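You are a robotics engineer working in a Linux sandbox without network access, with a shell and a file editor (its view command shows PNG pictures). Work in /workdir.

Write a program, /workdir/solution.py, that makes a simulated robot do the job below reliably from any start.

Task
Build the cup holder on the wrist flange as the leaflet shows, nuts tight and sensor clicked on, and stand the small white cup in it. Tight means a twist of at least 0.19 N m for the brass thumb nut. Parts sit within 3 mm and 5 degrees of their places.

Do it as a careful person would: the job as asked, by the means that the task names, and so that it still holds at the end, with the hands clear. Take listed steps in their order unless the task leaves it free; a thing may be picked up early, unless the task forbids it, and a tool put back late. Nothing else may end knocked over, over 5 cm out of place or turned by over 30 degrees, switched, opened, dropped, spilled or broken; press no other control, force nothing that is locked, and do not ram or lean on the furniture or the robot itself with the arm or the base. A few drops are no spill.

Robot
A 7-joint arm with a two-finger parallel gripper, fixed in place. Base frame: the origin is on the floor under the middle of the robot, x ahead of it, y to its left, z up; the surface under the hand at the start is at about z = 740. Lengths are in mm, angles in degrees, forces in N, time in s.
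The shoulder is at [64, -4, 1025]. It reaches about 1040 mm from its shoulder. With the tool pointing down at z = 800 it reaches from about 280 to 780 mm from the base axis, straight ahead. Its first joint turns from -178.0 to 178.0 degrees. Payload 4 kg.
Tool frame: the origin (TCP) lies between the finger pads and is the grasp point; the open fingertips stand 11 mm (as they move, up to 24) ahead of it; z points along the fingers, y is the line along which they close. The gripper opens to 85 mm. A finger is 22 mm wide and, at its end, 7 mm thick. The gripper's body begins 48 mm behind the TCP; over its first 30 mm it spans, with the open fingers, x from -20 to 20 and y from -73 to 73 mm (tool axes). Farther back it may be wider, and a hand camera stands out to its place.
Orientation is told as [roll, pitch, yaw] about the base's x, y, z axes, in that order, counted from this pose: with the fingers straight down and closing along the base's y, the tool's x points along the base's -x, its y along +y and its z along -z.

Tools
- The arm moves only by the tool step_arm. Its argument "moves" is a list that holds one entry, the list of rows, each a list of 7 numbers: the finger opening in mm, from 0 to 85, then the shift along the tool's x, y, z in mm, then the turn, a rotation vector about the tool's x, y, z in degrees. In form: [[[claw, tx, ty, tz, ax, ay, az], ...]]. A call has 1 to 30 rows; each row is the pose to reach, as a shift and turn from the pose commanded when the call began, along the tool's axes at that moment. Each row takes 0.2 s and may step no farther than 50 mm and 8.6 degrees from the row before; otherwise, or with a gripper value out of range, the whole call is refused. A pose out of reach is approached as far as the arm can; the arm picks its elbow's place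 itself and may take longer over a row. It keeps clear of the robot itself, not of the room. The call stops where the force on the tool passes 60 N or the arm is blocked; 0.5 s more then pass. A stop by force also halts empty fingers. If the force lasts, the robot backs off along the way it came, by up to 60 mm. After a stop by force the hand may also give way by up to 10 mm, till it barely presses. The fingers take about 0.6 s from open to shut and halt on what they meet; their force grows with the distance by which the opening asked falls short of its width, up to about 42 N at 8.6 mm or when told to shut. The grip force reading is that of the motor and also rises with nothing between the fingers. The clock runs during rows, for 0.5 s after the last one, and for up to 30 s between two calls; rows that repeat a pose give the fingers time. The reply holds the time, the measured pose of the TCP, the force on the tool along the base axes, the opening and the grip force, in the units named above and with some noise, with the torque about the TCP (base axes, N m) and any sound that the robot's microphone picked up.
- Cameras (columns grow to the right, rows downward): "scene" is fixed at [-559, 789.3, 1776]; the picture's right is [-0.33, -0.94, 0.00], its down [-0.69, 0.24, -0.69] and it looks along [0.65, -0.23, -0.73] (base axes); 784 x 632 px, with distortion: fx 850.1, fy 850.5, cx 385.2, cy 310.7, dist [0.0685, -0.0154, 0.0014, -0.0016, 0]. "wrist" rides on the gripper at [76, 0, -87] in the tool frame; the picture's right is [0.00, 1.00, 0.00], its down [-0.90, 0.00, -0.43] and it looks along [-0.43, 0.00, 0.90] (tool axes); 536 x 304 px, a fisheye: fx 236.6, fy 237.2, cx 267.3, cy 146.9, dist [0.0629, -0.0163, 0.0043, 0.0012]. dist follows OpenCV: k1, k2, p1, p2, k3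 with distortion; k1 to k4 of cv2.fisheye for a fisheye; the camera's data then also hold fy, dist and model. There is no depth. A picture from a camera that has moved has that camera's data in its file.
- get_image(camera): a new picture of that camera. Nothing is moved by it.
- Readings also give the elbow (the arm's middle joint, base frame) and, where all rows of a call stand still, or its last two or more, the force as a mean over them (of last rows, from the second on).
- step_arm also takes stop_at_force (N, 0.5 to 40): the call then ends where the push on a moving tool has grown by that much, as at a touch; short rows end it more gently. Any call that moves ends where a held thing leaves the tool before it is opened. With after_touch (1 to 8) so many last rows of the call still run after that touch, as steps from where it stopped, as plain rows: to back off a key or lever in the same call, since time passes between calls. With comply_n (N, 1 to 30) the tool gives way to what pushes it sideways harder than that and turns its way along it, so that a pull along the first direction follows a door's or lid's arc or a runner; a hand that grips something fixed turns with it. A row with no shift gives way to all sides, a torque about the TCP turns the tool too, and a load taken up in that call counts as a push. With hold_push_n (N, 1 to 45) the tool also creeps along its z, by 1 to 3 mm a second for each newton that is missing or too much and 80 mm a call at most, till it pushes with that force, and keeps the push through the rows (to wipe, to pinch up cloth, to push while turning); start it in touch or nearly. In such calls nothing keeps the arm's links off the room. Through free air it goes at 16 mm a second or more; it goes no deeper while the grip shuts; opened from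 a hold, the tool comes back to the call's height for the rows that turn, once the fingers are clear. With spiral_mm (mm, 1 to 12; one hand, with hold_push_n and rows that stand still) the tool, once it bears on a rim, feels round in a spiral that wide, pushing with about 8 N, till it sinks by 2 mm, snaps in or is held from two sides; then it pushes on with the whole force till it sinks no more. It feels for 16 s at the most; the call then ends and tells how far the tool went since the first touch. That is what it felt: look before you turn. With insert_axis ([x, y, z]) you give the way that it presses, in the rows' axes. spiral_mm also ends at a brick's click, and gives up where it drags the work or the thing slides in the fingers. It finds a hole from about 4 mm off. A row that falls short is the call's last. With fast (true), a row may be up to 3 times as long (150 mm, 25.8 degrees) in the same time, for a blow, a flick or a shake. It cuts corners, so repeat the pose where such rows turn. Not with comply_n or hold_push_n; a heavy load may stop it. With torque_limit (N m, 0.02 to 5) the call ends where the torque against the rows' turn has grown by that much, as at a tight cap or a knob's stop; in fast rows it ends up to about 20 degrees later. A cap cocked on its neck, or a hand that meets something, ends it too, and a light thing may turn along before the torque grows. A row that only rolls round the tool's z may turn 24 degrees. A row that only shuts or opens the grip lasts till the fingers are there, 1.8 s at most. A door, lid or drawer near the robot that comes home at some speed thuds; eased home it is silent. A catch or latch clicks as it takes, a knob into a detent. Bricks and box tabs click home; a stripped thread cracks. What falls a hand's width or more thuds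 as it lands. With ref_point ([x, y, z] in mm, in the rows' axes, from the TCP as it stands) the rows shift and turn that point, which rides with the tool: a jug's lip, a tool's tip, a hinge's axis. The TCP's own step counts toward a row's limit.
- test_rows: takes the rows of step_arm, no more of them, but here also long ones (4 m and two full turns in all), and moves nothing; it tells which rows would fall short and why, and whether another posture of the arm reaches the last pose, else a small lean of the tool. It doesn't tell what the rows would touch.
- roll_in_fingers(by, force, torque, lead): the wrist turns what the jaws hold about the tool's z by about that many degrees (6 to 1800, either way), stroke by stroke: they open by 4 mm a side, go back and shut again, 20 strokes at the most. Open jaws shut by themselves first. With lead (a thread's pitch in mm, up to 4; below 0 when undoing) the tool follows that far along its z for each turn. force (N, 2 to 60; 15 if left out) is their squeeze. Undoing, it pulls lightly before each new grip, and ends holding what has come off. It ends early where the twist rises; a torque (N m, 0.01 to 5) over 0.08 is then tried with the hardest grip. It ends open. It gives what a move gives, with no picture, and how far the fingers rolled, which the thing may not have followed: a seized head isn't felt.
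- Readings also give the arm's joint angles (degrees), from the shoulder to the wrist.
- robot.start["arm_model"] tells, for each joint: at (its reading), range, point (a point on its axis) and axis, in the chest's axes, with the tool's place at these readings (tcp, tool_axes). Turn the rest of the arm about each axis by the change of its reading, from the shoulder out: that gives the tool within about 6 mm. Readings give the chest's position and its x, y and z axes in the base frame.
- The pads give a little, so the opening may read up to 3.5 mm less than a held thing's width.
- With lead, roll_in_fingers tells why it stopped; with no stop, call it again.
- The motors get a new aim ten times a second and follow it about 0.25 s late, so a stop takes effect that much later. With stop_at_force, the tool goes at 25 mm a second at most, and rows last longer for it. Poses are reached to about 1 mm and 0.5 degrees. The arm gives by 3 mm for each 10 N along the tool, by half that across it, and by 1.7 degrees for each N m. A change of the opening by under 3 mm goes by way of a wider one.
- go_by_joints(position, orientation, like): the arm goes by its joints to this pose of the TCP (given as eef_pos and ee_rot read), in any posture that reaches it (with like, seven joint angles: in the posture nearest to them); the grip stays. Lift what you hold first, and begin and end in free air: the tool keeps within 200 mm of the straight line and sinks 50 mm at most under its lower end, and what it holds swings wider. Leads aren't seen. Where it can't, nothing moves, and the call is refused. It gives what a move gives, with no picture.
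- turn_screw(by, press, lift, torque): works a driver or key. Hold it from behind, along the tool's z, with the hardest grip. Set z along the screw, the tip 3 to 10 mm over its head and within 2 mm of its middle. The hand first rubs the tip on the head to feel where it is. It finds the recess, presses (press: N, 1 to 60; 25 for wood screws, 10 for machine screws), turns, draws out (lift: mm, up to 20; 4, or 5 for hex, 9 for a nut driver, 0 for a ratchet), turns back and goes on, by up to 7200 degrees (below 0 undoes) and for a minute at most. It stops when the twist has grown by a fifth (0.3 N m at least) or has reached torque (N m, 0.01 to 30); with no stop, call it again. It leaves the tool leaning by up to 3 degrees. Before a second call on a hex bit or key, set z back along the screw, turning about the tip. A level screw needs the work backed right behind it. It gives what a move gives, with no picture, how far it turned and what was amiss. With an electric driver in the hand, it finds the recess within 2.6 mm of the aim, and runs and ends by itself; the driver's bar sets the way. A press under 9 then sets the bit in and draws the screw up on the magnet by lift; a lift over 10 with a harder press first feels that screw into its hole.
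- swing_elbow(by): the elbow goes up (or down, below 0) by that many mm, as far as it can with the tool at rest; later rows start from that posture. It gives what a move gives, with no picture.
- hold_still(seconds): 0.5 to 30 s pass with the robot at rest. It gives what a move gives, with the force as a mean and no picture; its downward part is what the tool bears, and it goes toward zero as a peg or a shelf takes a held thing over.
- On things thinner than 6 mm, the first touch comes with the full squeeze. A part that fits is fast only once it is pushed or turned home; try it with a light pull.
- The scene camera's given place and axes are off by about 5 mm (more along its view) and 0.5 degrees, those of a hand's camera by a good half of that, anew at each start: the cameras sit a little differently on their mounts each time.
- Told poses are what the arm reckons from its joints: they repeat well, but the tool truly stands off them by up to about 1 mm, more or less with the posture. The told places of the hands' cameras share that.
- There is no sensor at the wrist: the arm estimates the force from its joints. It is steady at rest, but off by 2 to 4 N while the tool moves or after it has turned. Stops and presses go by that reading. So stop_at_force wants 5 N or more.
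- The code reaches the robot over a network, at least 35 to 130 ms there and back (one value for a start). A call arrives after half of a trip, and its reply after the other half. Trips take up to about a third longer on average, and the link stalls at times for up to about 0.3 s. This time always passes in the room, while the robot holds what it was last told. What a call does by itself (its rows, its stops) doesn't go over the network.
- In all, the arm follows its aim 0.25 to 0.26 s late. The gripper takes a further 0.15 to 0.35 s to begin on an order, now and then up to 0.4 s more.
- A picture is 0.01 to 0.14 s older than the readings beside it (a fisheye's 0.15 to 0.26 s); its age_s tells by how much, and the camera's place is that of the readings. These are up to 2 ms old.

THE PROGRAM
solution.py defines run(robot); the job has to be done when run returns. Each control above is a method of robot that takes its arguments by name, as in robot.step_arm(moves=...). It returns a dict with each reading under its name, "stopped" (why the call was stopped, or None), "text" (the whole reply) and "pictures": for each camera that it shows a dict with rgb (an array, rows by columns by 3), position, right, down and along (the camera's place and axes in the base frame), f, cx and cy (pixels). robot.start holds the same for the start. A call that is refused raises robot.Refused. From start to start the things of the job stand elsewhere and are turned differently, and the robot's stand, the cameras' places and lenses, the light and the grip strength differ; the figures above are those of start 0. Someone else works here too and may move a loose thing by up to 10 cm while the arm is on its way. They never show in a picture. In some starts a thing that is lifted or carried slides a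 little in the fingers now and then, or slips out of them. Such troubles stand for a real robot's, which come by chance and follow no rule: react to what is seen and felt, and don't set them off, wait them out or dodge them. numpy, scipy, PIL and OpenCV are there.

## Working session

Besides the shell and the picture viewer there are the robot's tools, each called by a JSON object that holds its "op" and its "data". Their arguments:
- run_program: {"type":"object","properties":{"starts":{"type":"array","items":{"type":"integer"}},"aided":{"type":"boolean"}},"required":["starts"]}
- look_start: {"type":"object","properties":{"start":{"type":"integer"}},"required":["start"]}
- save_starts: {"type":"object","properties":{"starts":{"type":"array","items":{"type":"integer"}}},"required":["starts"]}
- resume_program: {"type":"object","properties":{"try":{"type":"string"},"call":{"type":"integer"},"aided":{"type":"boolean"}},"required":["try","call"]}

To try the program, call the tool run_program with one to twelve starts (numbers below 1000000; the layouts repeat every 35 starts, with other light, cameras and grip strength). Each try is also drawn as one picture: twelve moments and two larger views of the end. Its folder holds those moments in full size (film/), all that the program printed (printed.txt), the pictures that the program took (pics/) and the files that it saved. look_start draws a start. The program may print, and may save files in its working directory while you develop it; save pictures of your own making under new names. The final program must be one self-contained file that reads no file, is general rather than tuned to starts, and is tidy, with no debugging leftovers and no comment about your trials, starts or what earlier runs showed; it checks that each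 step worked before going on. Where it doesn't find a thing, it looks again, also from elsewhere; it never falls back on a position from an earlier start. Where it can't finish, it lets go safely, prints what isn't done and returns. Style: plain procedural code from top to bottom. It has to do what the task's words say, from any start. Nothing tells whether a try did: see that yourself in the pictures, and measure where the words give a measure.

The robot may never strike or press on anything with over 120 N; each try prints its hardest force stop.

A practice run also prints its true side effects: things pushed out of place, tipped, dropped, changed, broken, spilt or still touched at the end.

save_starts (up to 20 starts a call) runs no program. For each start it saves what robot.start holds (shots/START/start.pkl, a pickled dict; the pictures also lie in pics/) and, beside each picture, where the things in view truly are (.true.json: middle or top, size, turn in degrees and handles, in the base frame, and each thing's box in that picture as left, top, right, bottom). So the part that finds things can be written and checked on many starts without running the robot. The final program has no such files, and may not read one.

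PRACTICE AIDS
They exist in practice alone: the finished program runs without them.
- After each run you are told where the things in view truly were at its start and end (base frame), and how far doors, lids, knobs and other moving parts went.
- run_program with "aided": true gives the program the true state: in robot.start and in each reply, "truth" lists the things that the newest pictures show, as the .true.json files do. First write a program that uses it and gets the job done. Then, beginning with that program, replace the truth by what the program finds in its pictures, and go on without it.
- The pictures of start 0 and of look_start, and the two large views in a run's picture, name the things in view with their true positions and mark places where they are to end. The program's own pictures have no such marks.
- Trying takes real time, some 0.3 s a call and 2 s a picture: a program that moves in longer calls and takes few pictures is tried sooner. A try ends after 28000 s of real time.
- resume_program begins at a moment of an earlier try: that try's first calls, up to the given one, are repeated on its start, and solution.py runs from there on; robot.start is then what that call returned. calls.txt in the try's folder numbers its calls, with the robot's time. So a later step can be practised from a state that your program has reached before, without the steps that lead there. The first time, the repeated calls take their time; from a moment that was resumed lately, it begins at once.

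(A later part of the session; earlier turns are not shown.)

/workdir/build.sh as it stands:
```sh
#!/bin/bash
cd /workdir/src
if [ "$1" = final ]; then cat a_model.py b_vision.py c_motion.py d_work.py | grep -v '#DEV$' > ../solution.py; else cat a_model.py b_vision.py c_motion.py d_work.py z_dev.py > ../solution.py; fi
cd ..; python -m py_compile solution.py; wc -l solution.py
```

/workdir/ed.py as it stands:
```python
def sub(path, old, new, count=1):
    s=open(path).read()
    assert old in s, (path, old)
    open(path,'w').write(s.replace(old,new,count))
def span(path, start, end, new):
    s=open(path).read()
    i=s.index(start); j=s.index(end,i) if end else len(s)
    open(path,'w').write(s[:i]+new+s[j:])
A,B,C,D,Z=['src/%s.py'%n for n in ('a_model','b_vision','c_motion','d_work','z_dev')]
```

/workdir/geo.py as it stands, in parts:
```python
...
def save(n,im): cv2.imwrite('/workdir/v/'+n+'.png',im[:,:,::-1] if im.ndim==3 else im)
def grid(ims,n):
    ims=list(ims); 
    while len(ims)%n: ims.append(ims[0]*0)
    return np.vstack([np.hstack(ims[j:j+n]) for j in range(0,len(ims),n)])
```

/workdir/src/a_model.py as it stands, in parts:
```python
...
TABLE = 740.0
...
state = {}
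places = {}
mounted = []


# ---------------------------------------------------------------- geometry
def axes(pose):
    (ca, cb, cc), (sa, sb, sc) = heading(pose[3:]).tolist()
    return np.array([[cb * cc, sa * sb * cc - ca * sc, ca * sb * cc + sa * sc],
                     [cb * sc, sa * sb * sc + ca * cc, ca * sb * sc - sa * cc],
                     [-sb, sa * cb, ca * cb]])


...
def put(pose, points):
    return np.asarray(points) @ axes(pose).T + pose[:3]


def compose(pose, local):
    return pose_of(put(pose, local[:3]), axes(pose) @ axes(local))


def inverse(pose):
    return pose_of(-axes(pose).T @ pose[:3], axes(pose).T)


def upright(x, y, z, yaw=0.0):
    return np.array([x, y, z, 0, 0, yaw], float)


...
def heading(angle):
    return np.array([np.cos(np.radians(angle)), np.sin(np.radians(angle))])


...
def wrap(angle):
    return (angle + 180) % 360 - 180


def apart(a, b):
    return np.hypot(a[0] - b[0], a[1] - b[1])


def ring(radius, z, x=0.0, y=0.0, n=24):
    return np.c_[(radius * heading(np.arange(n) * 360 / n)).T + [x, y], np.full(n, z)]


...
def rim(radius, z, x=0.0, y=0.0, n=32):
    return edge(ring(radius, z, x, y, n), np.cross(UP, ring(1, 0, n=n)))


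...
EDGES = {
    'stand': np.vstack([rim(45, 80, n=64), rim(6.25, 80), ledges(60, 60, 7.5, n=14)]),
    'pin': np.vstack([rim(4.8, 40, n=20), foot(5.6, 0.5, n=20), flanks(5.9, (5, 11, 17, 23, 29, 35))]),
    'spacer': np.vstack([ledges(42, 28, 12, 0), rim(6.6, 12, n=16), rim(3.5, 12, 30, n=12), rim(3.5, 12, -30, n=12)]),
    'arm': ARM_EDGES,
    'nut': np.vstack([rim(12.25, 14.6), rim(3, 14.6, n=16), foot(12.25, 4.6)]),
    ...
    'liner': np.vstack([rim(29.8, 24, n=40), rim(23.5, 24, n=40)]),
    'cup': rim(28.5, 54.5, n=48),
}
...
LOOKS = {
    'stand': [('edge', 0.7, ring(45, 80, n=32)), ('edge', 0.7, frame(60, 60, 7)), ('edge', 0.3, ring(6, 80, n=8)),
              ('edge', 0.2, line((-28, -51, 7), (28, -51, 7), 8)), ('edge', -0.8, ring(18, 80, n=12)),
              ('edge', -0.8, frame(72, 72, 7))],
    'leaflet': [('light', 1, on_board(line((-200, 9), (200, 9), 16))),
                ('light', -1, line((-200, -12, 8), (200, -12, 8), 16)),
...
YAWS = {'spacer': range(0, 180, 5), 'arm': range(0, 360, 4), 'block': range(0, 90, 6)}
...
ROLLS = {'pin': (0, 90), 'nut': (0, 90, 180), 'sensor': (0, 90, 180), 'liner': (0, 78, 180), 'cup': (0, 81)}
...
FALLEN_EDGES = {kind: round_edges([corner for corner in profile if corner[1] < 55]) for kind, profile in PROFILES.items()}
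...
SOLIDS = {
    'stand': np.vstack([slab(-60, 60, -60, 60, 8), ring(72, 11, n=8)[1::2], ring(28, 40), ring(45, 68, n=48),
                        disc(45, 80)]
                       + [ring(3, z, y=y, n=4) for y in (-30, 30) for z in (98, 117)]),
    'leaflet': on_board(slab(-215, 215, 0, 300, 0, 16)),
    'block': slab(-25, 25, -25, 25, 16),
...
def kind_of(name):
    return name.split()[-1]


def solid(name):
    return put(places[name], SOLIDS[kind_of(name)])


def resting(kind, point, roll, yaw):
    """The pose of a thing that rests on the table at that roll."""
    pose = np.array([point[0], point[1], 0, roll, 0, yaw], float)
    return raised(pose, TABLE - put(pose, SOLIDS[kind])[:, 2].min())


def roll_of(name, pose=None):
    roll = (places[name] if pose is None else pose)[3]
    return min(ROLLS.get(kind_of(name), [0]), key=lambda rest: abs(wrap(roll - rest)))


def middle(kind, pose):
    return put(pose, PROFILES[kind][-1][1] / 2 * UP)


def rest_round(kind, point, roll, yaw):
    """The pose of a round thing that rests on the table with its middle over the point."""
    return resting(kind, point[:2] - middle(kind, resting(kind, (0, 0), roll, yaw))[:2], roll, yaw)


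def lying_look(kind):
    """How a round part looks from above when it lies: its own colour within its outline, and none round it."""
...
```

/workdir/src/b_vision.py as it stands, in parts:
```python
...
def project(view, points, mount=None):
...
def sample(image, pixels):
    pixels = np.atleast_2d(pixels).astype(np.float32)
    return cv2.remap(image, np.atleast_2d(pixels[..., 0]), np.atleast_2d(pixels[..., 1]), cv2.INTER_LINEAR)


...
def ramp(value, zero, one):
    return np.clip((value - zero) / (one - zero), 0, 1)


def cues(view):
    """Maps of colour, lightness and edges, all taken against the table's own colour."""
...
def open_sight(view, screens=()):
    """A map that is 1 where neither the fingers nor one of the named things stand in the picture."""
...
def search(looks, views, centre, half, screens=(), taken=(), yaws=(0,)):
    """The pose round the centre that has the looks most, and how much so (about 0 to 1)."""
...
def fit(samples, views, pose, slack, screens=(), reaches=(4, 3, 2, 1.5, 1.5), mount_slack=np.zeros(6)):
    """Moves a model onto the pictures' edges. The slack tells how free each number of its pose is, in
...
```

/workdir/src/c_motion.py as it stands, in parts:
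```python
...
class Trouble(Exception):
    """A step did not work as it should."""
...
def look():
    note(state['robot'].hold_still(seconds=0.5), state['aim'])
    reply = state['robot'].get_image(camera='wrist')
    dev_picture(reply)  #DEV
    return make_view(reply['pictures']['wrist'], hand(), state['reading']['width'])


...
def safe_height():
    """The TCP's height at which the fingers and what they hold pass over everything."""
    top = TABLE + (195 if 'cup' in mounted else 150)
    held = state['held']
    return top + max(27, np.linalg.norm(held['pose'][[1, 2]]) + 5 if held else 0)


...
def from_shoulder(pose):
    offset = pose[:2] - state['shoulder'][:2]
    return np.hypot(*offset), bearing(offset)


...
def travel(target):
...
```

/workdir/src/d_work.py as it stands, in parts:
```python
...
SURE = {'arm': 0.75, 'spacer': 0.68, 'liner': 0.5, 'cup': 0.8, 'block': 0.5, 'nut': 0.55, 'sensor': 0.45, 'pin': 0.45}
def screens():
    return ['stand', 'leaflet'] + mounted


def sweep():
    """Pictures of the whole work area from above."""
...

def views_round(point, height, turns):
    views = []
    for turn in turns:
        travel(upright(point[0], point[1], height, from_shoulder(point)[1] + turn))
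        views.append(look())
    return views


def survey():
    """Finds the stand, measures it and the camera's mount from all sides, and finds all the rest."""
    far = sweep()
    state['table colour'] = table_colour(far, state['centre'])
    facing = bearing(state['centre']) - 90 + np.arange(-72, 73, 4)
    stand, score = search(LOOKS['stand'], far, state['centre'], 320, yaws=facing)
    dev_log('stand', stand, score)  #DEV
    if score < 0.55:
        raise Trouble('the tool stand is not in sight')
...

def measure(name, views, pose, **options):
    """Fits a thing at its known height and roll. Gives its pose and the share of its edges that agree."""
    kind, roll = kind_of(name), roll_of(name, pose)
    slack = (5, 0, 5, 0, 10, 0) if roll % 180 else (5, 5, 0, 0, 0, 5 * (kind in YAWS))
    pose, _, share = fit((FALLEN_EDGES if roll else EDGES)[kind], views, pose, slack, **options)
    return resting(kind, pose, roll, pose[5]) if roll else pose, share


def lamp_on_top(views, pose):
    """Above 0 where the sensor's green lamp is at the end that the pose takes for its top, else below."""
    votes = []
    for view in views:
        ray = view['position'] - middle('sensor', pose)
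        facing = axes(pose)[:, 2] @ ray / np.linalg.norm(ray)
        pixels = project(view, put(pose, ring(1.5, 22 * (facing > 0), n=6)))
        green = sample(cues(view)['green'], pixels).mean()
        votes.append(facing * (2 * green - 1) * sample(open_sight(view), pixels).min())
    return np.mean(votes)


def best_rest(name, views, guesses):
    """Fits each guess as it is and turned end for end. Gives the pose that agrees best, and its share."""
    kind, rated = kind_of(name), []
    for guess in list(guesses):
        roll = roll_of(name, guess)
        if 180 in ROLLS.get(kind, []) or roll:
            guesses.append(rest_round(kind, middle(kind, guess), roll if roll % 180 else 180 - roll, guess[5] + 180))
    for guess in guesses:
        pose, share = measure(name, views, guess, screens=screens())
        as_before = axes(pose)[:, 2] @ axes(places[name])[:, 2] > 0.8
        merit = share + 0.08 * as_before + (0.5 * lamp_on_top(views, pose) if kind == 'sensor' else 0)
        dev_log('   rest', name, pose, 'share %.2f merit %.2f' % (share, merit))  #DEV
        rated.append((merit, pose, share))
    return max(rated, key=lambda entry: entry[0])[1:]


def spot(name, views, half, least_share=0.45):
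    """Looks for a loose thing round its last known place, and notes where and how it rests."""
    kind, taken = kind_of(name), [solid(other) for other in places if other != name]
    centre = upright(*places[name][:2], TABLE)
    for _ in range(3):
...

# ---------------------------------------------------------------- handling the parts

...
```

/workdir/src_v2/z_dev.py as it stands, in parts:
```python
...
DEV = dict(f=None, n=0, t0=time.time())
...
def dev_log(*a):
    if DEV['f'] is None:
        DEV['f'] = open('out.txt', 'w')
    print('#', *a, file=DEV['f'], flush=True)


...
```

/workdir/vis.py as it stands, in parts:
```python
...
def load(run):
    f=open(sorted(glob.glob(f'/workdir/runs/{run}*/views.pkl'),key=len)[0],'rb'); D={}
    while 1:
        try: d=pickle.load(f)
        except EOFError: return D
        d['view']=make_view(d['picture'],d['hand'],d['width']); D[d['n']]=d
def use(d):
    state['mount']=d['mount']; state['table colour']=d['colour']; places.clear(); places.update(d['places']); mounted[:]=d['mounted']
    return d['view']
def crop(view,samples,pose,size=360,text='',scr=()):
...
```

```bash
cd /workdir && cat > e2.py <<'E'
from ed import *
span(D,'def measure(name','# ---------------------------------------------------------------- handling','''def measure(name, views, pose, **options):
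    """Fits a thing at its known height and roll. Gives its pose and the share of its edges that agree."""
    kind, roll = kind_of(name), roll_of(name, pose)
    if not roll:
        return fit(EDGES[kind], views, pose, (5, 5, 0, 0, 0, 5 * (kind in YAWS)), **options)[::2]
    slack = (5, 5, 0, 0, 0, 0) if roll == 180 else (5, 0, 5, 0, 12, 0)
    pose, _, share = fit(FALLEN_EDGES[kind], views, pose, slack, **{'reaches': (6, 4, 3, 2, 1.5, 1.5), **options})
    return resting(kind, pose, roll, pose[5]), share


def lamp_amiss(view, pose):
    """How plainly the sensor's green lamp is not at the end that the pose takes for its top (0 to 1)."""
    ray = view['position'] - middle('sensor', pose)
    facing = axes(pose)[:, 2] @ ray / np.linalg.norm(ray)
    pixels = project(view, put(pose, ring(1.5, 22 * (facing > 0), n=6)))
    green = sample(cues(view)['green'], pixels).mean()
    dev_log('   lamp', round(facing, 2), round(green, 2))  #DEV
    return ramp(facing * (1 - 2 * green), 0.2, 0.6) * sample(open_sight(view), pixels).min()


def best_rest(name, views, guesses):
    """Fits each guess as it is and turned end for end. Gives the pose that agrees best, and its share."""
    kind, rated = kind_of(name), []
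    rolls = [roll_of(name, guess) for guess in guesses]
    twins = [rest_round(kind, middle(kind, guess), roll if roll % 180 else 180 - roll, guess[5] + 180)
             for guess, roll in zip(guesses, rolls) if roll or 180 in ROLLS.get(kind, [])]
    for guess in guesses + twins:
        pose, share = measure(name, views, guess, screens=screens())
        merit = share + 0.06 * (axes(pose)[:, 2] @ axes(places[name])[:, 2] > 0.8)
        if kind == 'sensor':
            merit -= 0.5 * np.mean([lamp_amiss(view, pose) for view in views])
        dev_log('   rest', name, pose, 'share %.2f merit %.2f' % (share, merit))  #DEV
        rated.append((merit, pose, share))
    return max(rated, key=lambda entry: entry[0])[1:]


def likely_poses(name, views, centre, half, taken=()):
    """Where the thing shows best, standing and lying: each a score and a pose."""
    kind, centre = kind_of(name), upright(*centre[:2], TABLE)
    taken = [solid(other) for other in places if other != name] + list(taken)
    pose, score = search(LOOKS[kind], views, centre, half, screens(), taken, YAWS.get(kind, [0]))
    found = [(score / SURE[kind], pose)]
    if kind in ROLLS:
        pose, score = search(lying_look(kind), views, centre, half, screens(), taken, range(0, 360, 10))
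        found.append((score / 0.55, resting(kind, pose, ROLLS[kind][1], pose[5])))
    dev_log('   likely', name, found)  #DEV
    return found


def spot(name, view, half, least_share=0.45):
    """Follows a thing whose way of resting is known, and notes where it is."""
    guesses = [places[name]]
    if not roll_of(name):
        guesses = [pose for score, pose in likely_poses(name, [view], places[name], half)[:1] if score > 1]
    for guess in guesses:
        pose, share = measure(name, [view], guess, screens=screens())
        dev_log('spot', name, pose, round(share, 2), 'moved %.1f' % apart(pose, places[name]))  #DEV
        if share > least_share:
            places[name] = pose
            return True
    return False


def examine(name, point):
    """Looks closely from three sides whether the thing is at the point, and notes how it rests."""
    kind, views = kind_of(name), views_round(point, safe_height(), (-90, -180, -270), 30)
    guesses = [pose for score, pose in likely_poses(name, views, point, 50) if score > 0.8]
    if guesses and kind in ROLLS:
        last = guesses[-1]
        guesses += [rest_round(kind, middle(kind, last), ROLLS[kind][1], last[5] + turn) for turn in (45, 90, 135)]
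    pose, share = best_rest(name, views, guesses) if guesses else (None, 0)
    dev_log('examined', name, pose, round(share, 2))  #DEV
    if share > 0.42:
        places[name] = pose
        doubtful.discard(name)
    return share > 0.42


def seek(name):
    """Looks for a thing at its last known place, then round about, then over the whole table."""
    last, views, tried = places[name], [], []
    if examine(name, last):
        return
    for centre, half in ((last, 220), (places['stand'], 520)):
        views += views_round(centre, TABLE + 280, (-90, -180, -270)) + (sweep() if views else [])
        for some in [views] * 3 + [[view] for view in views]:
            score, guess = max(likely_poses(name, some, centre, half, tried), key=lambda entry: entry[0])
            if score > 1 and len(tried) < 10:
                if examine(name, guess):
                    return
                tried.append(put(guess, np.vstack([SOLIDS[kind_of(name)], ring(15, 0)])))
    raise Trouble('the %s is not in sight' % name)


''')
span(D,'def views_round','def survey','''def views_round(point, height, turns, offset=0):
    """Pictures of the point from over it, or from as near as the arm gets, with the hand at those turns."""
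    radius, azimuth = from_shoulder(point)
    views = []
    for yaw in azimuth + np.array(turns):
        place = state['shoulder'][:2] + np.clip(radius, 300, 880 - height + TABLE) * heading(azimuth)
        travel(upright(*(place - offset * heading(yaw)), height, yaw))
        views.append(look())
    return views


''')
sub(A,"mounted = []\n","mounted = []\ndoubtful = set()\n")
E
python e2.py && ./build.sh && cat > t25.py <<'E'
from vis import *
import time
LOG=[]
S.dev_log=lambda *a:LOG.append(a)
for run in sys.argv[2:]:
    D=load(run)
    for n,d in D.items():
        e=D.get(n+1)
        if d['colour'] is None or d['held'] or 'pin' not in d['places'] or not e or e['held']: continue
        if abs(abs(wrap(d['hand'][5]-e['hand'][5]))-90)>3 or apart(d['hand'],e['hand'])>3 or abs(d['hand'][4])>3 or abs(e['hand'][4])>3: continue
        for name,p in d['places'].items():
            k=kind_of(name)
            if k not in ROLLS or apart(p,d['hand'])>60 or sys.argv[1] not in (k,'all'): continue
            ts=[t for t in d['truth'] or [] if t['name'].endswith(k)]
            if not ts: continue
            t=min(ts,key=lambda t:apart(t['centre'],p))
            v=use(d); places[name]=upright(*p[:2],740); LOG.clear(); t0=time.time()
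            S.views_round=lambda *a:[v,e['view']]; state['held']=None
            ok=examine(name,p); q=places[name]
            good=ok and abs(roll_of(name)-t['tilt'])<20 and apart(middle(k,q),t['centre'])<3
            dirn='' if roll_of(name)%180==0 else 'dyaw %.0f'%wrap(q[5]-p[5])
            R=sorted([(a[3].split()[-1],a[3].split()[1],abs(a[2][3])) for a in LOG if a[0]=='   rest'],reverse=True)
            print('ok ' if good else 'BAD',run[4:],n,k,'true',t['tilt'],'got',roll_of(name) if ok else None,'err %.1f'%apart(middle(k,q),t['centre']),dirn,'|',[round(float(s),1) for a in LOG if a[0]=='   likely' for s,_ in a[2]],' '.join('[%d %s %s]'%(r[2],r[1],r[0]) for r in R[:4]),'%.1fs'%(time.time()-t0))
E
python t25.py all 019_start2 019_start11 2>&1 | cut -c1-170
```

```text
1218 solution.py
ok  start2 12 pin true 0 got 0 err 0.4  | [2.0, 0.7] [0 0.79 0.85] [90 0.23 0.23] [90 0.23 0.23] [90 0.22 0.22] 0.6s
ok  start2 13 pin true 0 got 0 err 0.3  | [2.0, 0.7] [0 0.78 0.84] [90 0.27 0.27] [90 0.27 0.27] [90 0.24 0.24] 0.5s
ok  start2 17 pin true 0 got 0 err 0.9  | [2.0, 0.7] [0 0.75 0.81] [90 0.24 0.24] [90 0.22 0.22] [90 0.22 0.22] 0.5s
ok  start2 22 pin true 90 got 90 err 2.4 dyaw 7 | [1.3, 1.8] [90 0.55 0.55] [90 0.55 0.55] [0 0.45 0.51] [90 0.28 0.28] 0.7s
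ok  start2 27 pin true 90 got 90 err 0.2 dyaw -0 | [1.4, 1.8] [90 0.64 0.64] [90 0.64 0.64] [0 0.47 0.53] [90 0.42 0.42] 0.7s
ok  start2 32 nut true 0 got 0 err 0.1  | [1.9, 1.8] [0 0.97 1.03] [180 0.47 0.47] [90 0.32 0.32] [90 0.30 0.30] 0.6s
ok  start2 37 nut true 90 got 90 err 0.4 dyaw 1 | [1.8, 1.8] [90 0.85 0.85] [90 0.48 0.48] [0 0.39 0.45] [90 0.43 0.43] 0.6s
ok  start2 42 nut true 180 got 180 err 0.6  | [2.0, 1.8] [180 0.82 0.82] [0 0.56 0.62] [90 0.45 0.45] [90 0.44 0.44] 0.6s
ok  start2 47 nut true 90 got 90 err 0.8 dyaw -0 | [1.8, 1.8] [90 0.82 0.82] [90 0.82 0.82] [90 0.41 0.41] [90 0.40 0.40] 0.6s
ok  start2 52 nut true 90 got 90 err 0.7 dyaw 1 | [1.8, 1.8] [90 0.82 0.82] [0 0.50 0.56] [90 0.46 0.46] [90 0.42 0.42] 0.6s
ok  start2 53 nut true 90 got 90 err 0.8 dyaw 0 | [1.8, 1.8] [90 0.76 0.76] [0 0.48 0.54] [90 0.46 0.46] [90 0.42 0.42] 0.6s
ok  start2 57 nut true 90 got 90 err 0.7 dyaw 0 | [1.8, 1.8] [90 0.76 0.76] [0 0.44 0.50] [90 0.42 0.42] [180 0.40 0.40] 0.6s
ok  start2 58 nut true 90 got 90 err 0.7 dyaw 1 | [1.8, 1.8] [90 0.75 0.75] [0 0.45 0.51] [90 0.42 0.42] [90 0.41 0.41] 0.6s
ok  start2 62 nut true 90 got 90 err 1.1 dyaw 0 | [1.8, 1.8] [90 0.80 0.80] [90 0.45 0.45] [90 0.43 0.43] [0 0.37 0.43] 0.6s
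ok  start2 64 sensor true 0 got 0 err 0.2  | [2.0, 1.5] [0 0.88 0.83] [180 0.68 0.68] [90 0.35 0.35] [90 0.30 0.30] 0.7s
ok  start2 69 sensor true 90 got 90 err 0.2 dyaw -6 | [2.2, 1.8] [90 0.69 0.69] [90 0.63 0.63] [90 0.63 0.63] [90 0.47 0.47] 0.7s
ok  start2 74 sensor true 90 got 90 err 0.8 dyaw -1 | [2.2, 1.8] [90 0.80 0.80] [90 0.74 0.74] [90 0.79 0.73] [90 0.76 0.71] 0.7s
ok  start2 75 sensor true 90 got 90 err 0.8 dyaw -1 | [2.2, 1.8] [90 0.78 0.78] [90 0.74 0.74] [90 0.77 0.72] [90 0.76 0.71] 0.7s
ok  start2 79 sensor true 90 got 90 err 1.1 dyaw -1 | [2.2, 1.8] [90 0.74 0.74] [90 0.75 0.69] [90 0.44 0.44] [90 0.43 0.38] 0.7s
ok  start2 80 sensor true 90 got 90 err 1.0 dyaw 0 | [2.2, 1.8] [90 0.78 0.78] [90 0.78 0.73] [90 0.69 0.69] [90 0.70 0.65] 0.7s
ok  start2 84 sensor true 90 got 90 err 1.3 dyaw 1 | [2.2, 1.8] [90 0.78 0.78] [90 0.80 0.75] [90 0.43 0.43] [180 0.36 0.36] 0.7s
ok  start2 85 sensor true 90 got 90 err 1.3 dyaw 1 | [2.2, 1.8] [90 0.78 0.78] [90 0.78 0.73] [90 0.40 0.40] [90 0.39 0.39] 0.7s
ok  start2 89 sensor true 90 got 90 err 1.3 dyaw -0 | [2.2, 1.8] [90 0.71 0.71] [90 0.73 0.67] [90 0.40 0.40] [90 0.45 0.39] 0.7s
ok  start2 90 sensor true 90 got 90 err 1.3 dyaw -0 | [2.2, 1.8] [90 0.80 0.80] [90 0.79 0.74] [90 0.43 0.43] [180 0.39 0.39] 0.7s
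ok  start2 94 sensor true 90 got 90 err 1.7 dyaw 0 | [2.2, 1.8] [90 0.78 0.78] [90 0.77 0.71] [90 0.41 0.41] [90 0.44 0.39] 0.7s
ok  start2 95 sensor true 90 got 90 err 1.6 dyaw -0 | [2.2, 1.8] [90 0.77 0.77] [90 0.79 0.74] [90 0.42 0.42] [90 0.42 0.38] 0.7s
ok  start2 99 sensor true 90 got 90 err 1.0 dyaw 1 | [2.2, 1.8] [90 0.75 0.75] [90 0.73 0.67] [180 0.39 0.39] [90 0.38 0.38] 0.7s
ok  start2 100 sensor true 90 got 90 err 0.9 dyaw 1 | [2.2, 1.8] [90 0.69 0.69] [90 0.67 0.67] [90 0.71 0.66] [90 0.68 0.63] 0.7s
ok  start2 104 sensor true 90 got 90 err 1.2 dyaw 1 | [2.2, 1.8] [90 0.75 0.75] [90 0.74 0.74] [90 0.76 0.70] [90 0.75 0.69] 0.7s
ok  start2 106 liner true 0 got 0 err 0.7  | [2.0, 1.6] [0 0.96 1.02] [180 0.28 0.28] [78 0.21 0.21] [78 0.21 0.21] 0.7s
ok  start2 111 liner true 78 got 78 err 0.8 dyaw 2 | [1.0, 1.8] [78 0.69 0.69] [78 0.22 0.22] [78 0.22 0.22] [78 0.20 0.20] 0.7s
ok  start2 116 liner true 78 got 78 err 0.6 dyaw -1 | [0.9, 1.8] [78 0.62 0.62] [78 0.23 0.23] [78 0.19 0.19] [78 0.17 0.17] 0.7s
ok  start2 121 liner true 78 got 78 err 0.5 dyaw -1 | [0.9, 1.8] [78 0.66 0.66] [78 0.21 0.21] [78 0.18 0.18] [78 0.18 0.18] 0.7s
ok  start2 126 liner true 78 got 78 err 0.2 dyaw 2 | [0.9, 1.8] [78 0.65 0.65] [78 0.23 0.23] [78 0.17 0.17] [78 0.16 0.16] 0.8s
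ok  start2 131 liner true 78 got 78 err 0.4 dyaw 3 | [0.9, 1.8] [78 0.71 0.71] [78 0.23 0.23] [78 0.17 0.17] [78 0.17 0.17] 0.8s
ok  start2 136 liner true 78 got 78 err 0.4 dyaw 2 | [0.9, 1.8] [78 0.65 0.65] [78 0.22 0.22] [0 0.14 0.20] [78 0.19 0.19] 0.8s
ok  start2 141 liner true 0 got 0 err 0.8  | [2.0, 1.6] [0 0.97 1.03] [180 0.26 0.26] [78 0.21 0.21] [78 0.19 0.19] 0.8s
ok  start2 143 cup true 0 got 0 err 2.8  | [1.8, 1.2] [0 0.45 0.51] [81 0.36 0.36] [81 0.35 0.35] [81 0.31 0.31] 0.9s
ok  start2 148 cup true 81 got 81 err 1.9 dyaw -1 | [1.0, 1.7] [81 0.61 0.61] [81 0.33 0.33] [81 0.32 0.32] [81 0.28 0.28] 0.9s
ok  start2 153 cup true 0 got 0 err 2.7  | [1.9, 1.3] [0 0.50 0.56] [81 0.38 0.38] [81 0.34 0.34] [81 0.33 0.33] 0.9s
ok  start11 12 pin true 0 got 0 err 0.5  | [2.0, 0.6] [0 0.91 0.97] [90 0.30 0.30] [90 0.23 0.23] [90 0.21 0.21] 0.5s
ok  start11 17 pin true 0 got 0 err 0.2  | [2.2, 0.7] [0 0.93 0.99] [90 0.28 0.28] [90 0.26 0.26] [90 0.21 0.21] 0.5s
ok  start11 22 nut true 0 got 0 err 0.5  | [1.7, 1.7] [0 0.91 0.97] [180 0.44 0.44] [90 0.32 0.32] [90 0.30 0.30] 0.5s
ok  start11 25 sensor true 0 got 0 err 1.0  | [2.0, 1.5] [0 0.91 0.97] [180 0.59 0.59] [90 0.37 0.37] [90 0.37 0.37] 0.6s
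ok  start11 30 liner true 0 got 0 err 0.4  | [2.0, 1.6] [0 0.99 1.05] [180 0.28 0.28] [78 0.18 0.18] [78 0.18 0.18] 0.7s
ok  start11 35 liner true 78 got 78 err 0.8 dyaw 1 | [0.9, 1.8] [78 0.70 0.70] [78 0.22 0.22] [78 0.21 0.21] [0 0.14 0.20] 0.7s
ok  start11 40 liner true 78 got 78 err 0.8 dyaw 4 | [0.9, 1.8] [78 0.71 0.71] [78 0.23 0.23] [78 0.17 0.17] [78 0.16 0.16] 0.7s
ok  start11 45 liner true 78 got 78 err 0.8 dyaw 5 | [0.9, 1.8] [78 0.74 0.74] [78 0.22 0.22] [78 0.18 0.18] [0 0.12 0.18] 0.7s
ok  start11 50 liner true 75 got 78 err 1.4 dyaw -1 | [0.9, 1.8] [78 0.62 0.62] [78 0.22 0.22] [0 0.14 0.20] [78 0.17 0.17] 0.7s
ok  start11 55 liner true 78 got 78 err 0.3 dyaw -1 | [0.9, 1.8] [78 0.67 0.67] [78 0.22 0.22] [0 0.14 0.20] [78 0.19 0.19] 0.7s
ok  start11 60 liner true 80 got 78 err 0.6 dyaw 3 | [0.9, 1.8] [78 0.62 0.62] [78 0.21 0.21] [0 0.13 0.19] [78 0.18 0.18] 0.7s
ok  start11 65 liner true 78 got 78 err 0.6 dyaw 3 | [0.9, 1.8] [78 0.68 0.68] [78 0.19 0.19] [78 0.19 0.19] [0 0.13 0.19] 0.7s
ok  start11 70 liner true 78 got 78 err 0.5 dyaw 1 | [0.9, 1.8] [78 0.73 0.73] [78 0.24 0.24] [0 0.16 0.22] [78 0.19 0.19] 0.7s
ok  start11 72 cup true 0 got 0 err 2.6  | [1.9, 1.3] [0 0.45 0.51] [81 0.32 0.32] [81 0.32 0.32] [81 0.31 0.31] 0.8s
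ok  start11 77 cup true 81 got 81 err 1.9 dyaw -0 | [1.0, 1.7] [81 0.56 0.56] [0 0.25 0.31] [81 0.24 0.24] [81 0.24 0.24] 0.8s
ok  start11 82 cup true 0 got 0 err 2.5  | [1.9, 1.4] [0 0.52 0.58] [81 0.35 0.35] [81 0.33 0.33] [81 0.32 0.32] 0.7s
```

```bash
cd /workdir && cat > t26.py <<'E'
from vis import *
ims=[]
for run in ('017_start3','017_start12','017_start19','017_start31'):
    D=load(run)
    L=[d for d in D.values() if 'liner' in d['mounted'] and d['truth'] and any(t['name'].endswith('cup') and apart(t['centre'],d['hand'])<30 for t in d['truth'])]
    for d in (L[:2]+L[-2:]):
        t=[t for t in d['truth'] if t['name'].endswith('cup')][0]
        v=use(d); p=upright(*t['centre'][:2],t['centre'][2]-40.7)
        p,_,sh=fit(EDGES['cup'],[v],p,(1,1,0,0,0,0),reaches=(2,1.5,1.5))
        ims.append(crop(v,EDGES['cup'],p,375,'%s %d %.2f'%(run[4:],d['n'],sh)))
geo.save('cups',geo.grid(ims,4))
E
python t26.py
```

```text
(no output)
```

View /workdir/v/cups.png

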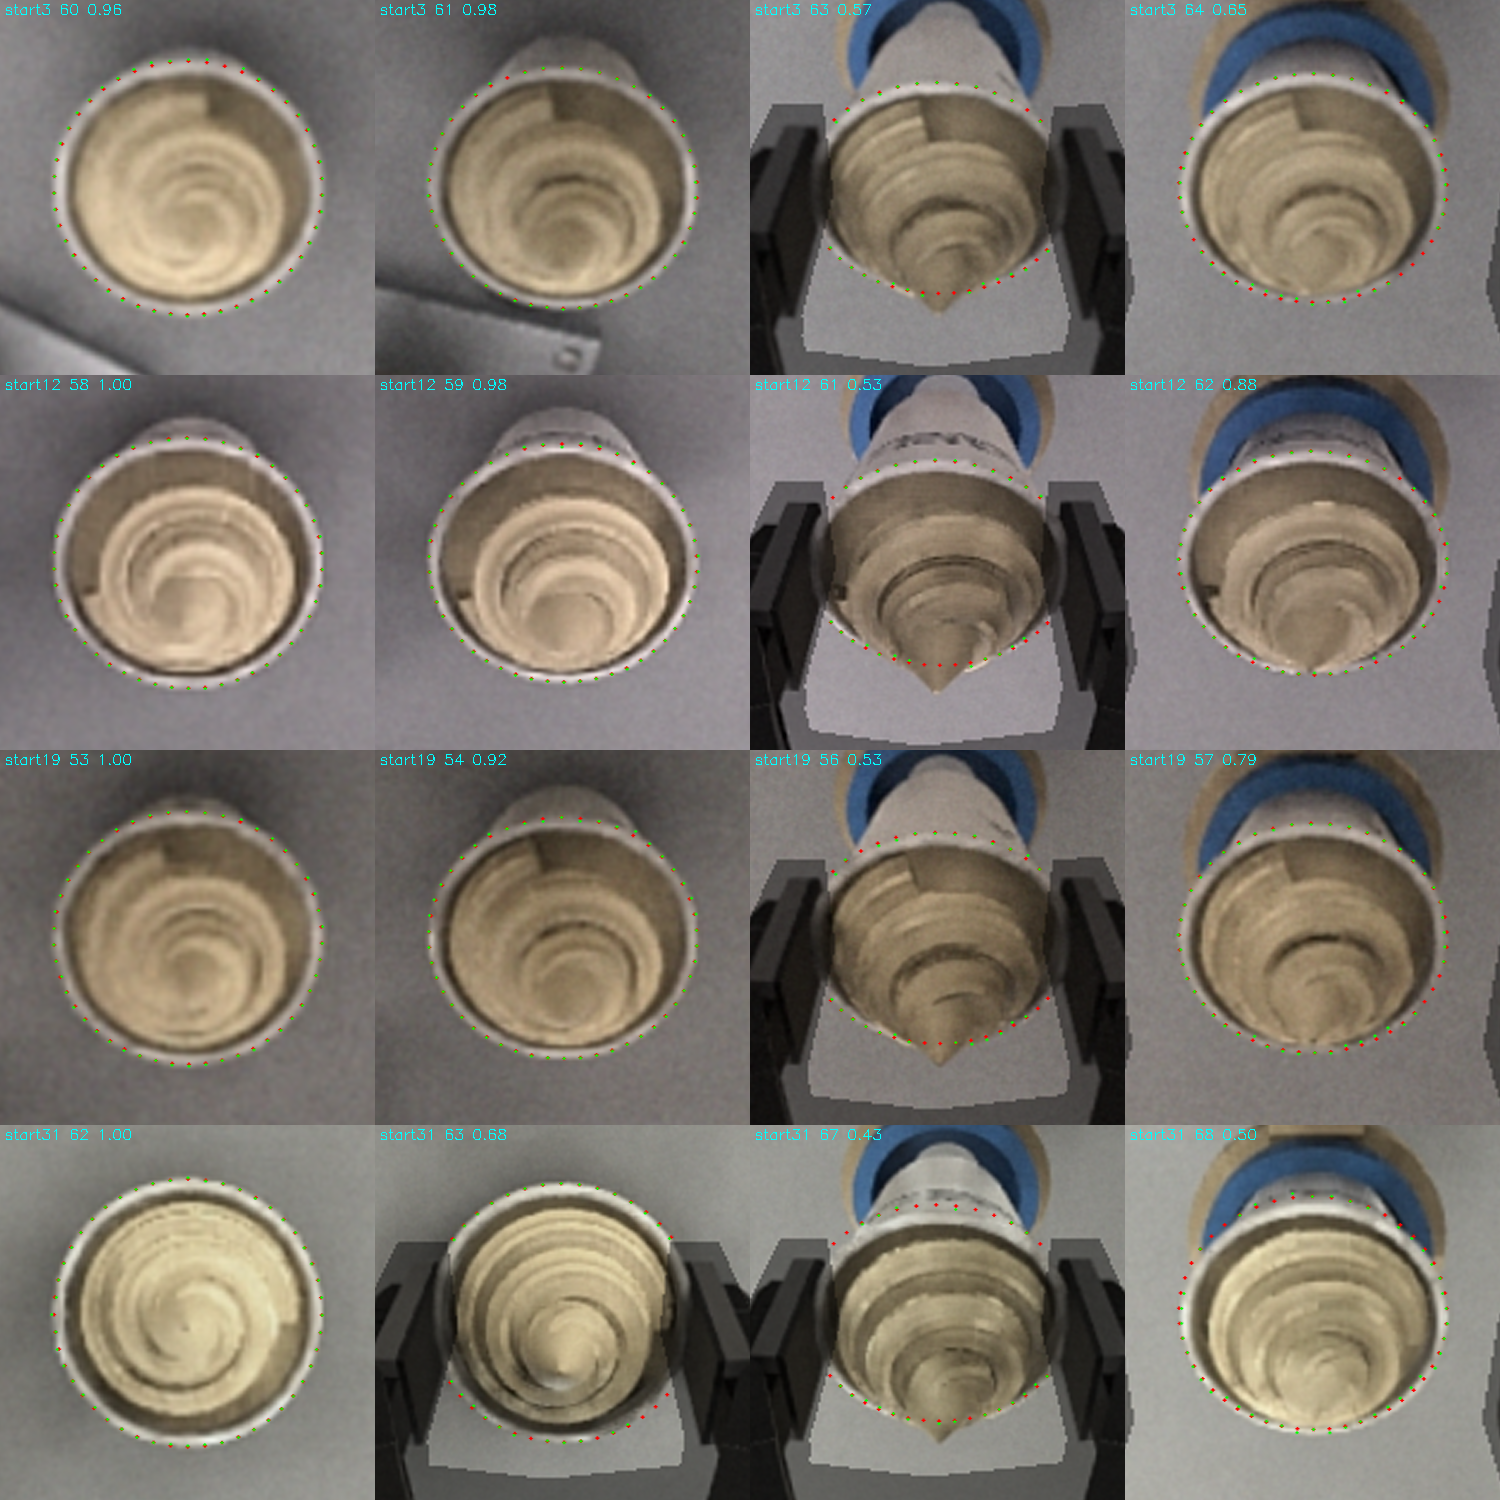

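```bash
cd /workdir && cat > t27.py <<'E'
from vis import *
V=[]
for run in ('017_start3','017_start12','017_start19','017_start31','017_start8','019_start2','019_start11'):
    D=load(run)
    for d in D.values():
        ts=[t for t in d['truth'] or [] if t['name'].endswith('cup') and apart(t['centre'],d['hand'])<30 and t['tilt']<3]
        if ts and d['colour'] is not None and 'pin' in d['places']: V.append((run,d,ts[0]))
print(len(V))
for R in (25,25.5,26,26.5):
  for z in (53.5,54.5,55.5):
    E=np.vstack([EDGES['cup'][:48],rim(R,z,n=48)]); sh=[]
    for run,d,t in V[::2]:
        v=use(d); p=upright(*t['centre'][:2],t['centre'][2]-40.7)
        p,_,s=fit(E,[v],p,(1,1,0,0,0,0),reaches=(2,1.5,1.5)); sh.append(s)
    print(R,z,np.mean(sh).round(3),np.min(sh).round(2))
E
python t27.py
```

```text
42
25 53.5 0.514 0.27
25 54.5 0.467 0.32
25 55.5 0.501 0.28
25.5 53.5 0.597 0.38
25.5 54.5 0.573 0.38
25.5 55.5 0.6 0.31
26 53.5 0.742 0.44
26 54.5 0.791 0.42
26 55.5 0.793 0.43
26.5 53.5 0.745 0.34
26.5 54.5 0.814 0.47
26.5 55.5 0.761 0.54
```

```bash
cd /workdir && python - <<'E'
from ed import *
sub(A,"    'cup': rim(28.5, 54.5, n=48),","    'cup': np.vstack([rim(28.5, 54.5, n=40), rim(26.25, 54.7, n=48)]),")
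E
./build.sh; cat > t28.py <<'E'
from vis import *
CZ={'pin':20,'spacer':6,'arm':9.6,'nut':7.3,'sensor':11.5,'liner':12,'cup':40.7}
for run in sorted(glob.glob('runs/017*')):
    D=load(run[5:])
    for n,d in D.items():
        if d['held'] and d['hand'][2]>830 and abs(d['hand'][4])<2:
            name=d['held']['name']; k=kind_of(name); v=use(d); exp=compose(d['hand'],d['held']['pose'])
            ts=[t for t in d['truth'] if t['name'].endswith({'spacer':'plate'}.get(k,k))]
            if not ts: continue
            t=min(ts,key=lambda t:apart(t['centre'],exp))
            tr=put(inverse(exp),t['centre'])-[49.5*(k=='arm'),0,CZ[k]]
            out=''
            for sl in ((0.3,0.3,4,0,0,0),(2,0.3,4,0,0,0),(2,.3,4,0,4,0)):
                p,_,s=fit(EDGES[k],[v],exp,sl,reaches=(8,6,4,3,2,1.5,1.5)); c=compose(inverse(exp),p)
                out+=' | x%5.1f z%5.1f p%5.1f %.2f'%(c[0],c[2],c[4],s)
            print(run[9:].ljust(8),n,k.ljust(6),'true x%5.1f z%5.1f t%d'%(tr[0],tr[2],t['tilt']),out)
E
python t28.py | sort -k3,3 -s
```

```text
1218 solution.py
start12  33 arm    true x -0.0 z -0.2 t0  | x -0.1 z  0.1 p -0.0 0.92 | x -0.1 z  0.1 p -0.0 0.91 | x -0.1 z  0.0 p -0.3 0.92
start19  31 arm    true x -0.7 z  0.8 t0  | x -0.1 z  0.6 p -0.0 0.88 | x -0.1 z  0.6 p -0.0 0.88 | x -0.1 z  0.6 p -0.3 0.87
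start28  48 arm    true x  0.7 z -0.6 t2  | x  0.3 z -1.7 p -0.0 0.92 | x  0.4 z -1.8 p -0.0 0.92 | x  0.7 z -1.9 p -1.6 0.99
start3   38 arm    true x  0.3 z  0.1 t0  | x  0.8 z  0.6 p  0.0 0.89 | x  0.9 z  0.5 p  0.0 0.89 | x  0.9 z  0.5 p -0.1 0.89
start31  31 arm    true x -0.5 z  0.1 t0  | x -0.1 z  0.1 p -0.0 0.96 | x -0.1 z  0.1 p -0.0 0.96 | x  0.0 z  0.1 p -0.4 0.95
start8   28 arm    true x -0.4 z  0.3 t0  | x -0.2 z  0.5 p -0.0 0.91 | x -0.2 z  0.5 p -0.0 0.90 | x -0.1 z  0.5 p -0.7 0.94
start12  61 cup    true x  0.8 z -0.1 t0  | x -0.2 z  0.3 p  0.0 0.57 | x -0.8 z  1.3 p  0.0 0.60 | x  0.9 z  0.6 p -1.1 0.64
start19  56 cup    true x -0.8 z -0.3 t0  | x  0.1 z  0.1 p -0.0 0.68 | x  0.2 z -0.0 p -0.0 0.69 | x  0.8 z -0.3 p -0.4 0.69
start3   63 cup    true x  1.7 z -3.0 t1  | x  0.3 z  0.3 p  0.0 0.31 | x  2.1 z -2.2 p  0.0 0.67 | x  1.9 z -2.1 p  0.1 0.61
start31  67 cup    true x -0.5 z  0.1 t0  | x  0.4 z  0.8 p -0.0 0.59 | x  0.9 z -0.0 p -0.0 0.71 | x  1.5 z -0.3 p -0.4 0.73
start8   56 cup    true x -1.0 z -0.7 t0  | x -0.1 z  0.3 p -0.0 0.47 | x -1.4 z  1.6 p -0.0 0.46 | x  0.8 z  0.4 p -1.3 0.48
start12  56 liner  true x  0.3 z  0.1 t0  | x -0.3 z  0.8 p -0.0 0.96 | x -0.6 z  1.0 p -0.0 0.96 | x -0.7 z  1.1 p  0.2 0.96
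start19  51 liner  true x -0.9 z  0.5 t0  | x  0.1 z  0.8 p -0.0 0.88 | x  0.1 z  0.7 p -0.0 0.90 | x -0.0 z  0.8 p  0.2 0.88
start28  68 liner  true x -0.1 z -2.4 t0  | x -0.1 z -1.6 p -0.0 0.97 | x -0.2 z -1.5 p -0.0 0.97 | x -0.5 z -1.3 p  0.3 0.97
start3   58 liner  true x  0.3 z -0.1 t0  | x  0.4 z  1.0 p  0.0 0.93 | x  0.6 z  0.7 p  0.0 0.90 | x  0.3 z  1.0 p  0.4 0.91
start31  54 liner  true x  0.7 z  0.3 t0  | x  0.7 z  1.6 p  0.0 0.94 | x  1.1 z  1.1 p  0.0 0.97 | x  1.0 z  1.2 p  0.2 0.96
start31  55 liner  true x  2.3 z  2.3 t19  | x -0.0 z -5.2 p  0.0 0.43 | x -1.8 z  1.5 p  0.0 0.21 | x  1.3 z -0.6 p -5.6 0.50
start31  59 liner  true x -0.2 z -0.1 t0  | x  0.1 z  0.9 p -0.0 0.94 | x  0.1 z  0.9 p -0.0 0.94 | x  0.2 z  0.9 p -0.0 0.94
start8   51 liner  true x -0.3 z -0.1 t0  | x -0.3 z  1.2 p -0.0 0.91 | x -0.6 z  1.5 p -0.0 0.96 | x -0.6 z  1.4 p -0.1 0.96
start12  41 nut    true x  0.1 z  0.5 t0  | x -0.1 z  0.8 p -0.0 0.98 | x -0.6 z  1.4 p -0.0 0.98 | x -0.5 z  1.4 p -0.3 0.98
start12  46 nut    true x -0.6 z  1.0 t0  | x -0.1 z  1.0 p -0.0 1.00 | x -0.3 z  1.3 p -0.0 1.00 | x -0.3 z  1.4 p  0.0 1.00
start19  36 nut    true x  0.2 z  0.6 t0  | x -0.0 z  0.9 p -0.0 0.95 | x -0.0 z  0.9 p -0.0 0.95 | x -0.1 z  1.0 p  0.1 0.93
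start19  41 nut    true x -0.5 z  0.4 t0  | x -0.1 z  0.3 p  0.0 0.98 | x -0.5 z  0.9 p  0.0 0.98 | x -0.7 z  1.0 p  0.4 0.98
start28  53 nut    true x -0.5 z  0.2 t1  | x -0.0 z  0.8 p  0.0 0.98 | x -0.2 z  1.0 p  0.0 0.98 | x -0.2 z  1.1 p  0.1 0.95
start28  58 nut    true x -0.1 z -0.0 t0  | x  0.1 z  1.0 p  0.0 1.00 | x  0.3 z  0.6 p  0.0 1.00 | x  0.3 z  0.6 p  0.2 1.00
start3   43 nut    true x -0.6 z -0.2 t1  | x -0.1 z -0.4 p  0.0 0.95 | x -0.4 z -0.0 p  0.0 0.95 | x -0.4 z  0.0 p  0.2 0.95
start3   48 nut    true x  0.4 z  0.6 t1  | x  0.1 z  0.2 p -0.0 0.95 | x  0.5 z -0.3 p -0.0 0.95 | x  0.2 z -0.1 p  0.8 0.93
start31  36 nut    true x  0.4 z  0.4 t1  | x  0.0 z  1.2 p  0.0 0.95 | x  0.3 z  0.9 p  0.0 0.98 | x  0.2 z  0.9 p  0.1 0.98
start31  41 nut    true x -0.2 z  0.1 t1  | x  0.0 z  0.8 p -0.0 0.95 | x  0.1 z  0.7 p -0.0 0.95 | x  0.1 z  0.7 p  0.1 0.95
start8   33 nut    true x -0.9 z  0.1 t0  | x -0.2 z  0.2 p  0.0 0.93 | x -0.9 z  1.3 p  0.0 0.98 | x -0.9 z  1.2 p -0.1 0.98
start8   38 nut    true x -1.0 z  0.7 t1  | x -0.1 z  0.6 p  0.0 0.90 | x -0.7 z  1.5 p  0.0 0.93 | x -0.7 z  1.4 p -0.2 0.93
start12  19 pin    true x -0.1 z -5.9 t0  | x -0.0 z -5.2 p  0.0 0.67 | x -0.0 z -5.2 p  0.0 0.67 | x -0.2 z -4.7 p -0.5 0.61
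start12  23 pin    true x -0.7 z  0.2 t1  | x  0.1 z  0.5 p -0.0 0.78 | x  0.8 z -0.6 p -0.0 0.78 | x -1.2 z -1.2 p  4.1 0.61
start15  18 pin    true x -0.4 z  0.5 t1  | x  0.0 z -0.3 p -0.0 0.53 | x  0.1 z -0.5 p -0.0 0.53 | x  0.2 z -1.1 p  0.8 0.53
start19  18 pin    true x -1.1 z  0.3 t1  | x -0.0 z -1.0 p -0.0 0.65 | x  0.0 z -1.0 p -0.0 0.65 | x  0.3 z -1.9 p  0.8 0.65
start27  18 pin    true x -1.3 z -3.2 t0  | x -0.0 z -1.0 p -0.0 0.60 | x -0.3 z -1.1 p -0.0 0.53 | x -0.9 z  0.3 p -0.4 0.53
start28  31 pin    true x  0.0 z  0.5 t1  | x  0.0 z -0.3 p -0.0 0.59 | x  0.1 z -0.5 p -0.0 0.59 | x -1.8 z -2.3 p  6.0 0.53
start3   15 pin    true x -0.2 z -0.2 t0  | x -0.0 z -0.6 p  0.0 0.38 | x -0.2 z  0.0 p  0.0 0.47 | x -0.0 z -2.0 p  2.1 0.62
start31  18 pin    true x -0.1 z  0.1 t1  | x -0.0 z -0.3 p -0.0 0.65 | x -0.1 z -0.2 p -0.0 0.65 | x  0.0 z -1.8 p  2.1 0.50
start8   15 pin    true x -0.9 z  0.2 t1  | x  0.0 z  0.4 p  0.0 0.76 | x  0.2 z  0.1 p  0.0 0.76 | x -0.2 z -0.9 p  2.0 0.83
start12  51 sensor true x -0.4 z -0.3 t0  | x -0.0 z  0.3 p -0.0 0.50 | x -0.8 z  1.2 p -0.0 0.56 | x -0.4 z  0.0 p  2.5 0.94
start19  46 sensor true x -0.8 z  0.4 t0  | x  0.0 z  1.3 p  0.0 0.69 | x  0.2 z  1.0 p  0.0 0.69 | x  0.6 z -0.2 p  2.2 0.88
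start28  63 sensor true x  0.1 z -0.1 t0  | x -0.0 z  0.5 p  0.0 0.81 | x -0.6 z  1.2 p  0.0 0.75 | x -0.2 z -0.1 p  2.5 0.94
start3   53 sensor true x -0.3 z  0.3 t0  | x  0.0 z  1.6 p -0.0 0.75 | x  0.3 z  1.2 p -0.0 0.75 | x  0.6 z  0.3 p  1.8 0.94
start31  46 sensor true x -0.0 z -0.3 t0  | x  0.0 z  1.7 p  0.0 0.81 | x  0.1 z  1.6 p  0.0 0.81 | x  0.5 z  0.4 p  1.7 1.00
start8   46 sensor true x -0.4 z  0.1 t0  | x -0.0 z  0.6 p -0.0 0.50 | x -1.5 z  2.4 p -0.0 0.75 | x -1.0 z  1.0 p  2.5 0.88
start12  28 spacer true x -0.3 z -0.2 t0  | x -0.2 z  0.2 p  0.0 0.92 | x -0.3 z  0.4 p  0.0 0.92 | x -0.4 z  0.5 p  0.1 0.94
start19  23 spacer true x -0.4 z  0.0 t0  | x  0.2 z  0.4 p  0.0 0.74 | x  0.4 z  0.2 p  0.0 0.73 | x  0.5 z -0.1 p -0.4 0.75
start28  40 spacer true x  0.1 z -0.1 t1  | x  0.3 z -0.2 p  0.0 0.79 | x  0.6 z -0.5 p  0.0 0.77 | x  0.5 z -0.3 p  0.4 0.77
start3   26 spacer true x -0.3 z  0.4 t1  | x  0.1 z -0.1 p -0.0 0.75 | x  0.2 z -0.2 p -0.0 0.75 | x  0.0 z -0.1 p  0.3 0.72
start31  26 spacer true x  0.4 z -0.3 t0  | x  0.5 z  0.2 p -0.0 0.72 | x  1.0 z -0.3 p -0.0 0.80 | x  0.5 z  0.4 p  0.7 0.86
start8   20 spacer true x -1.1 z -0.1 t0  | x -0.1 z  0.4 p  0.0 0.76 | x -0.1 z  0.4 p  0.0 0.72 | x -0.1 z  0.3 p -0.1 0.70
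```

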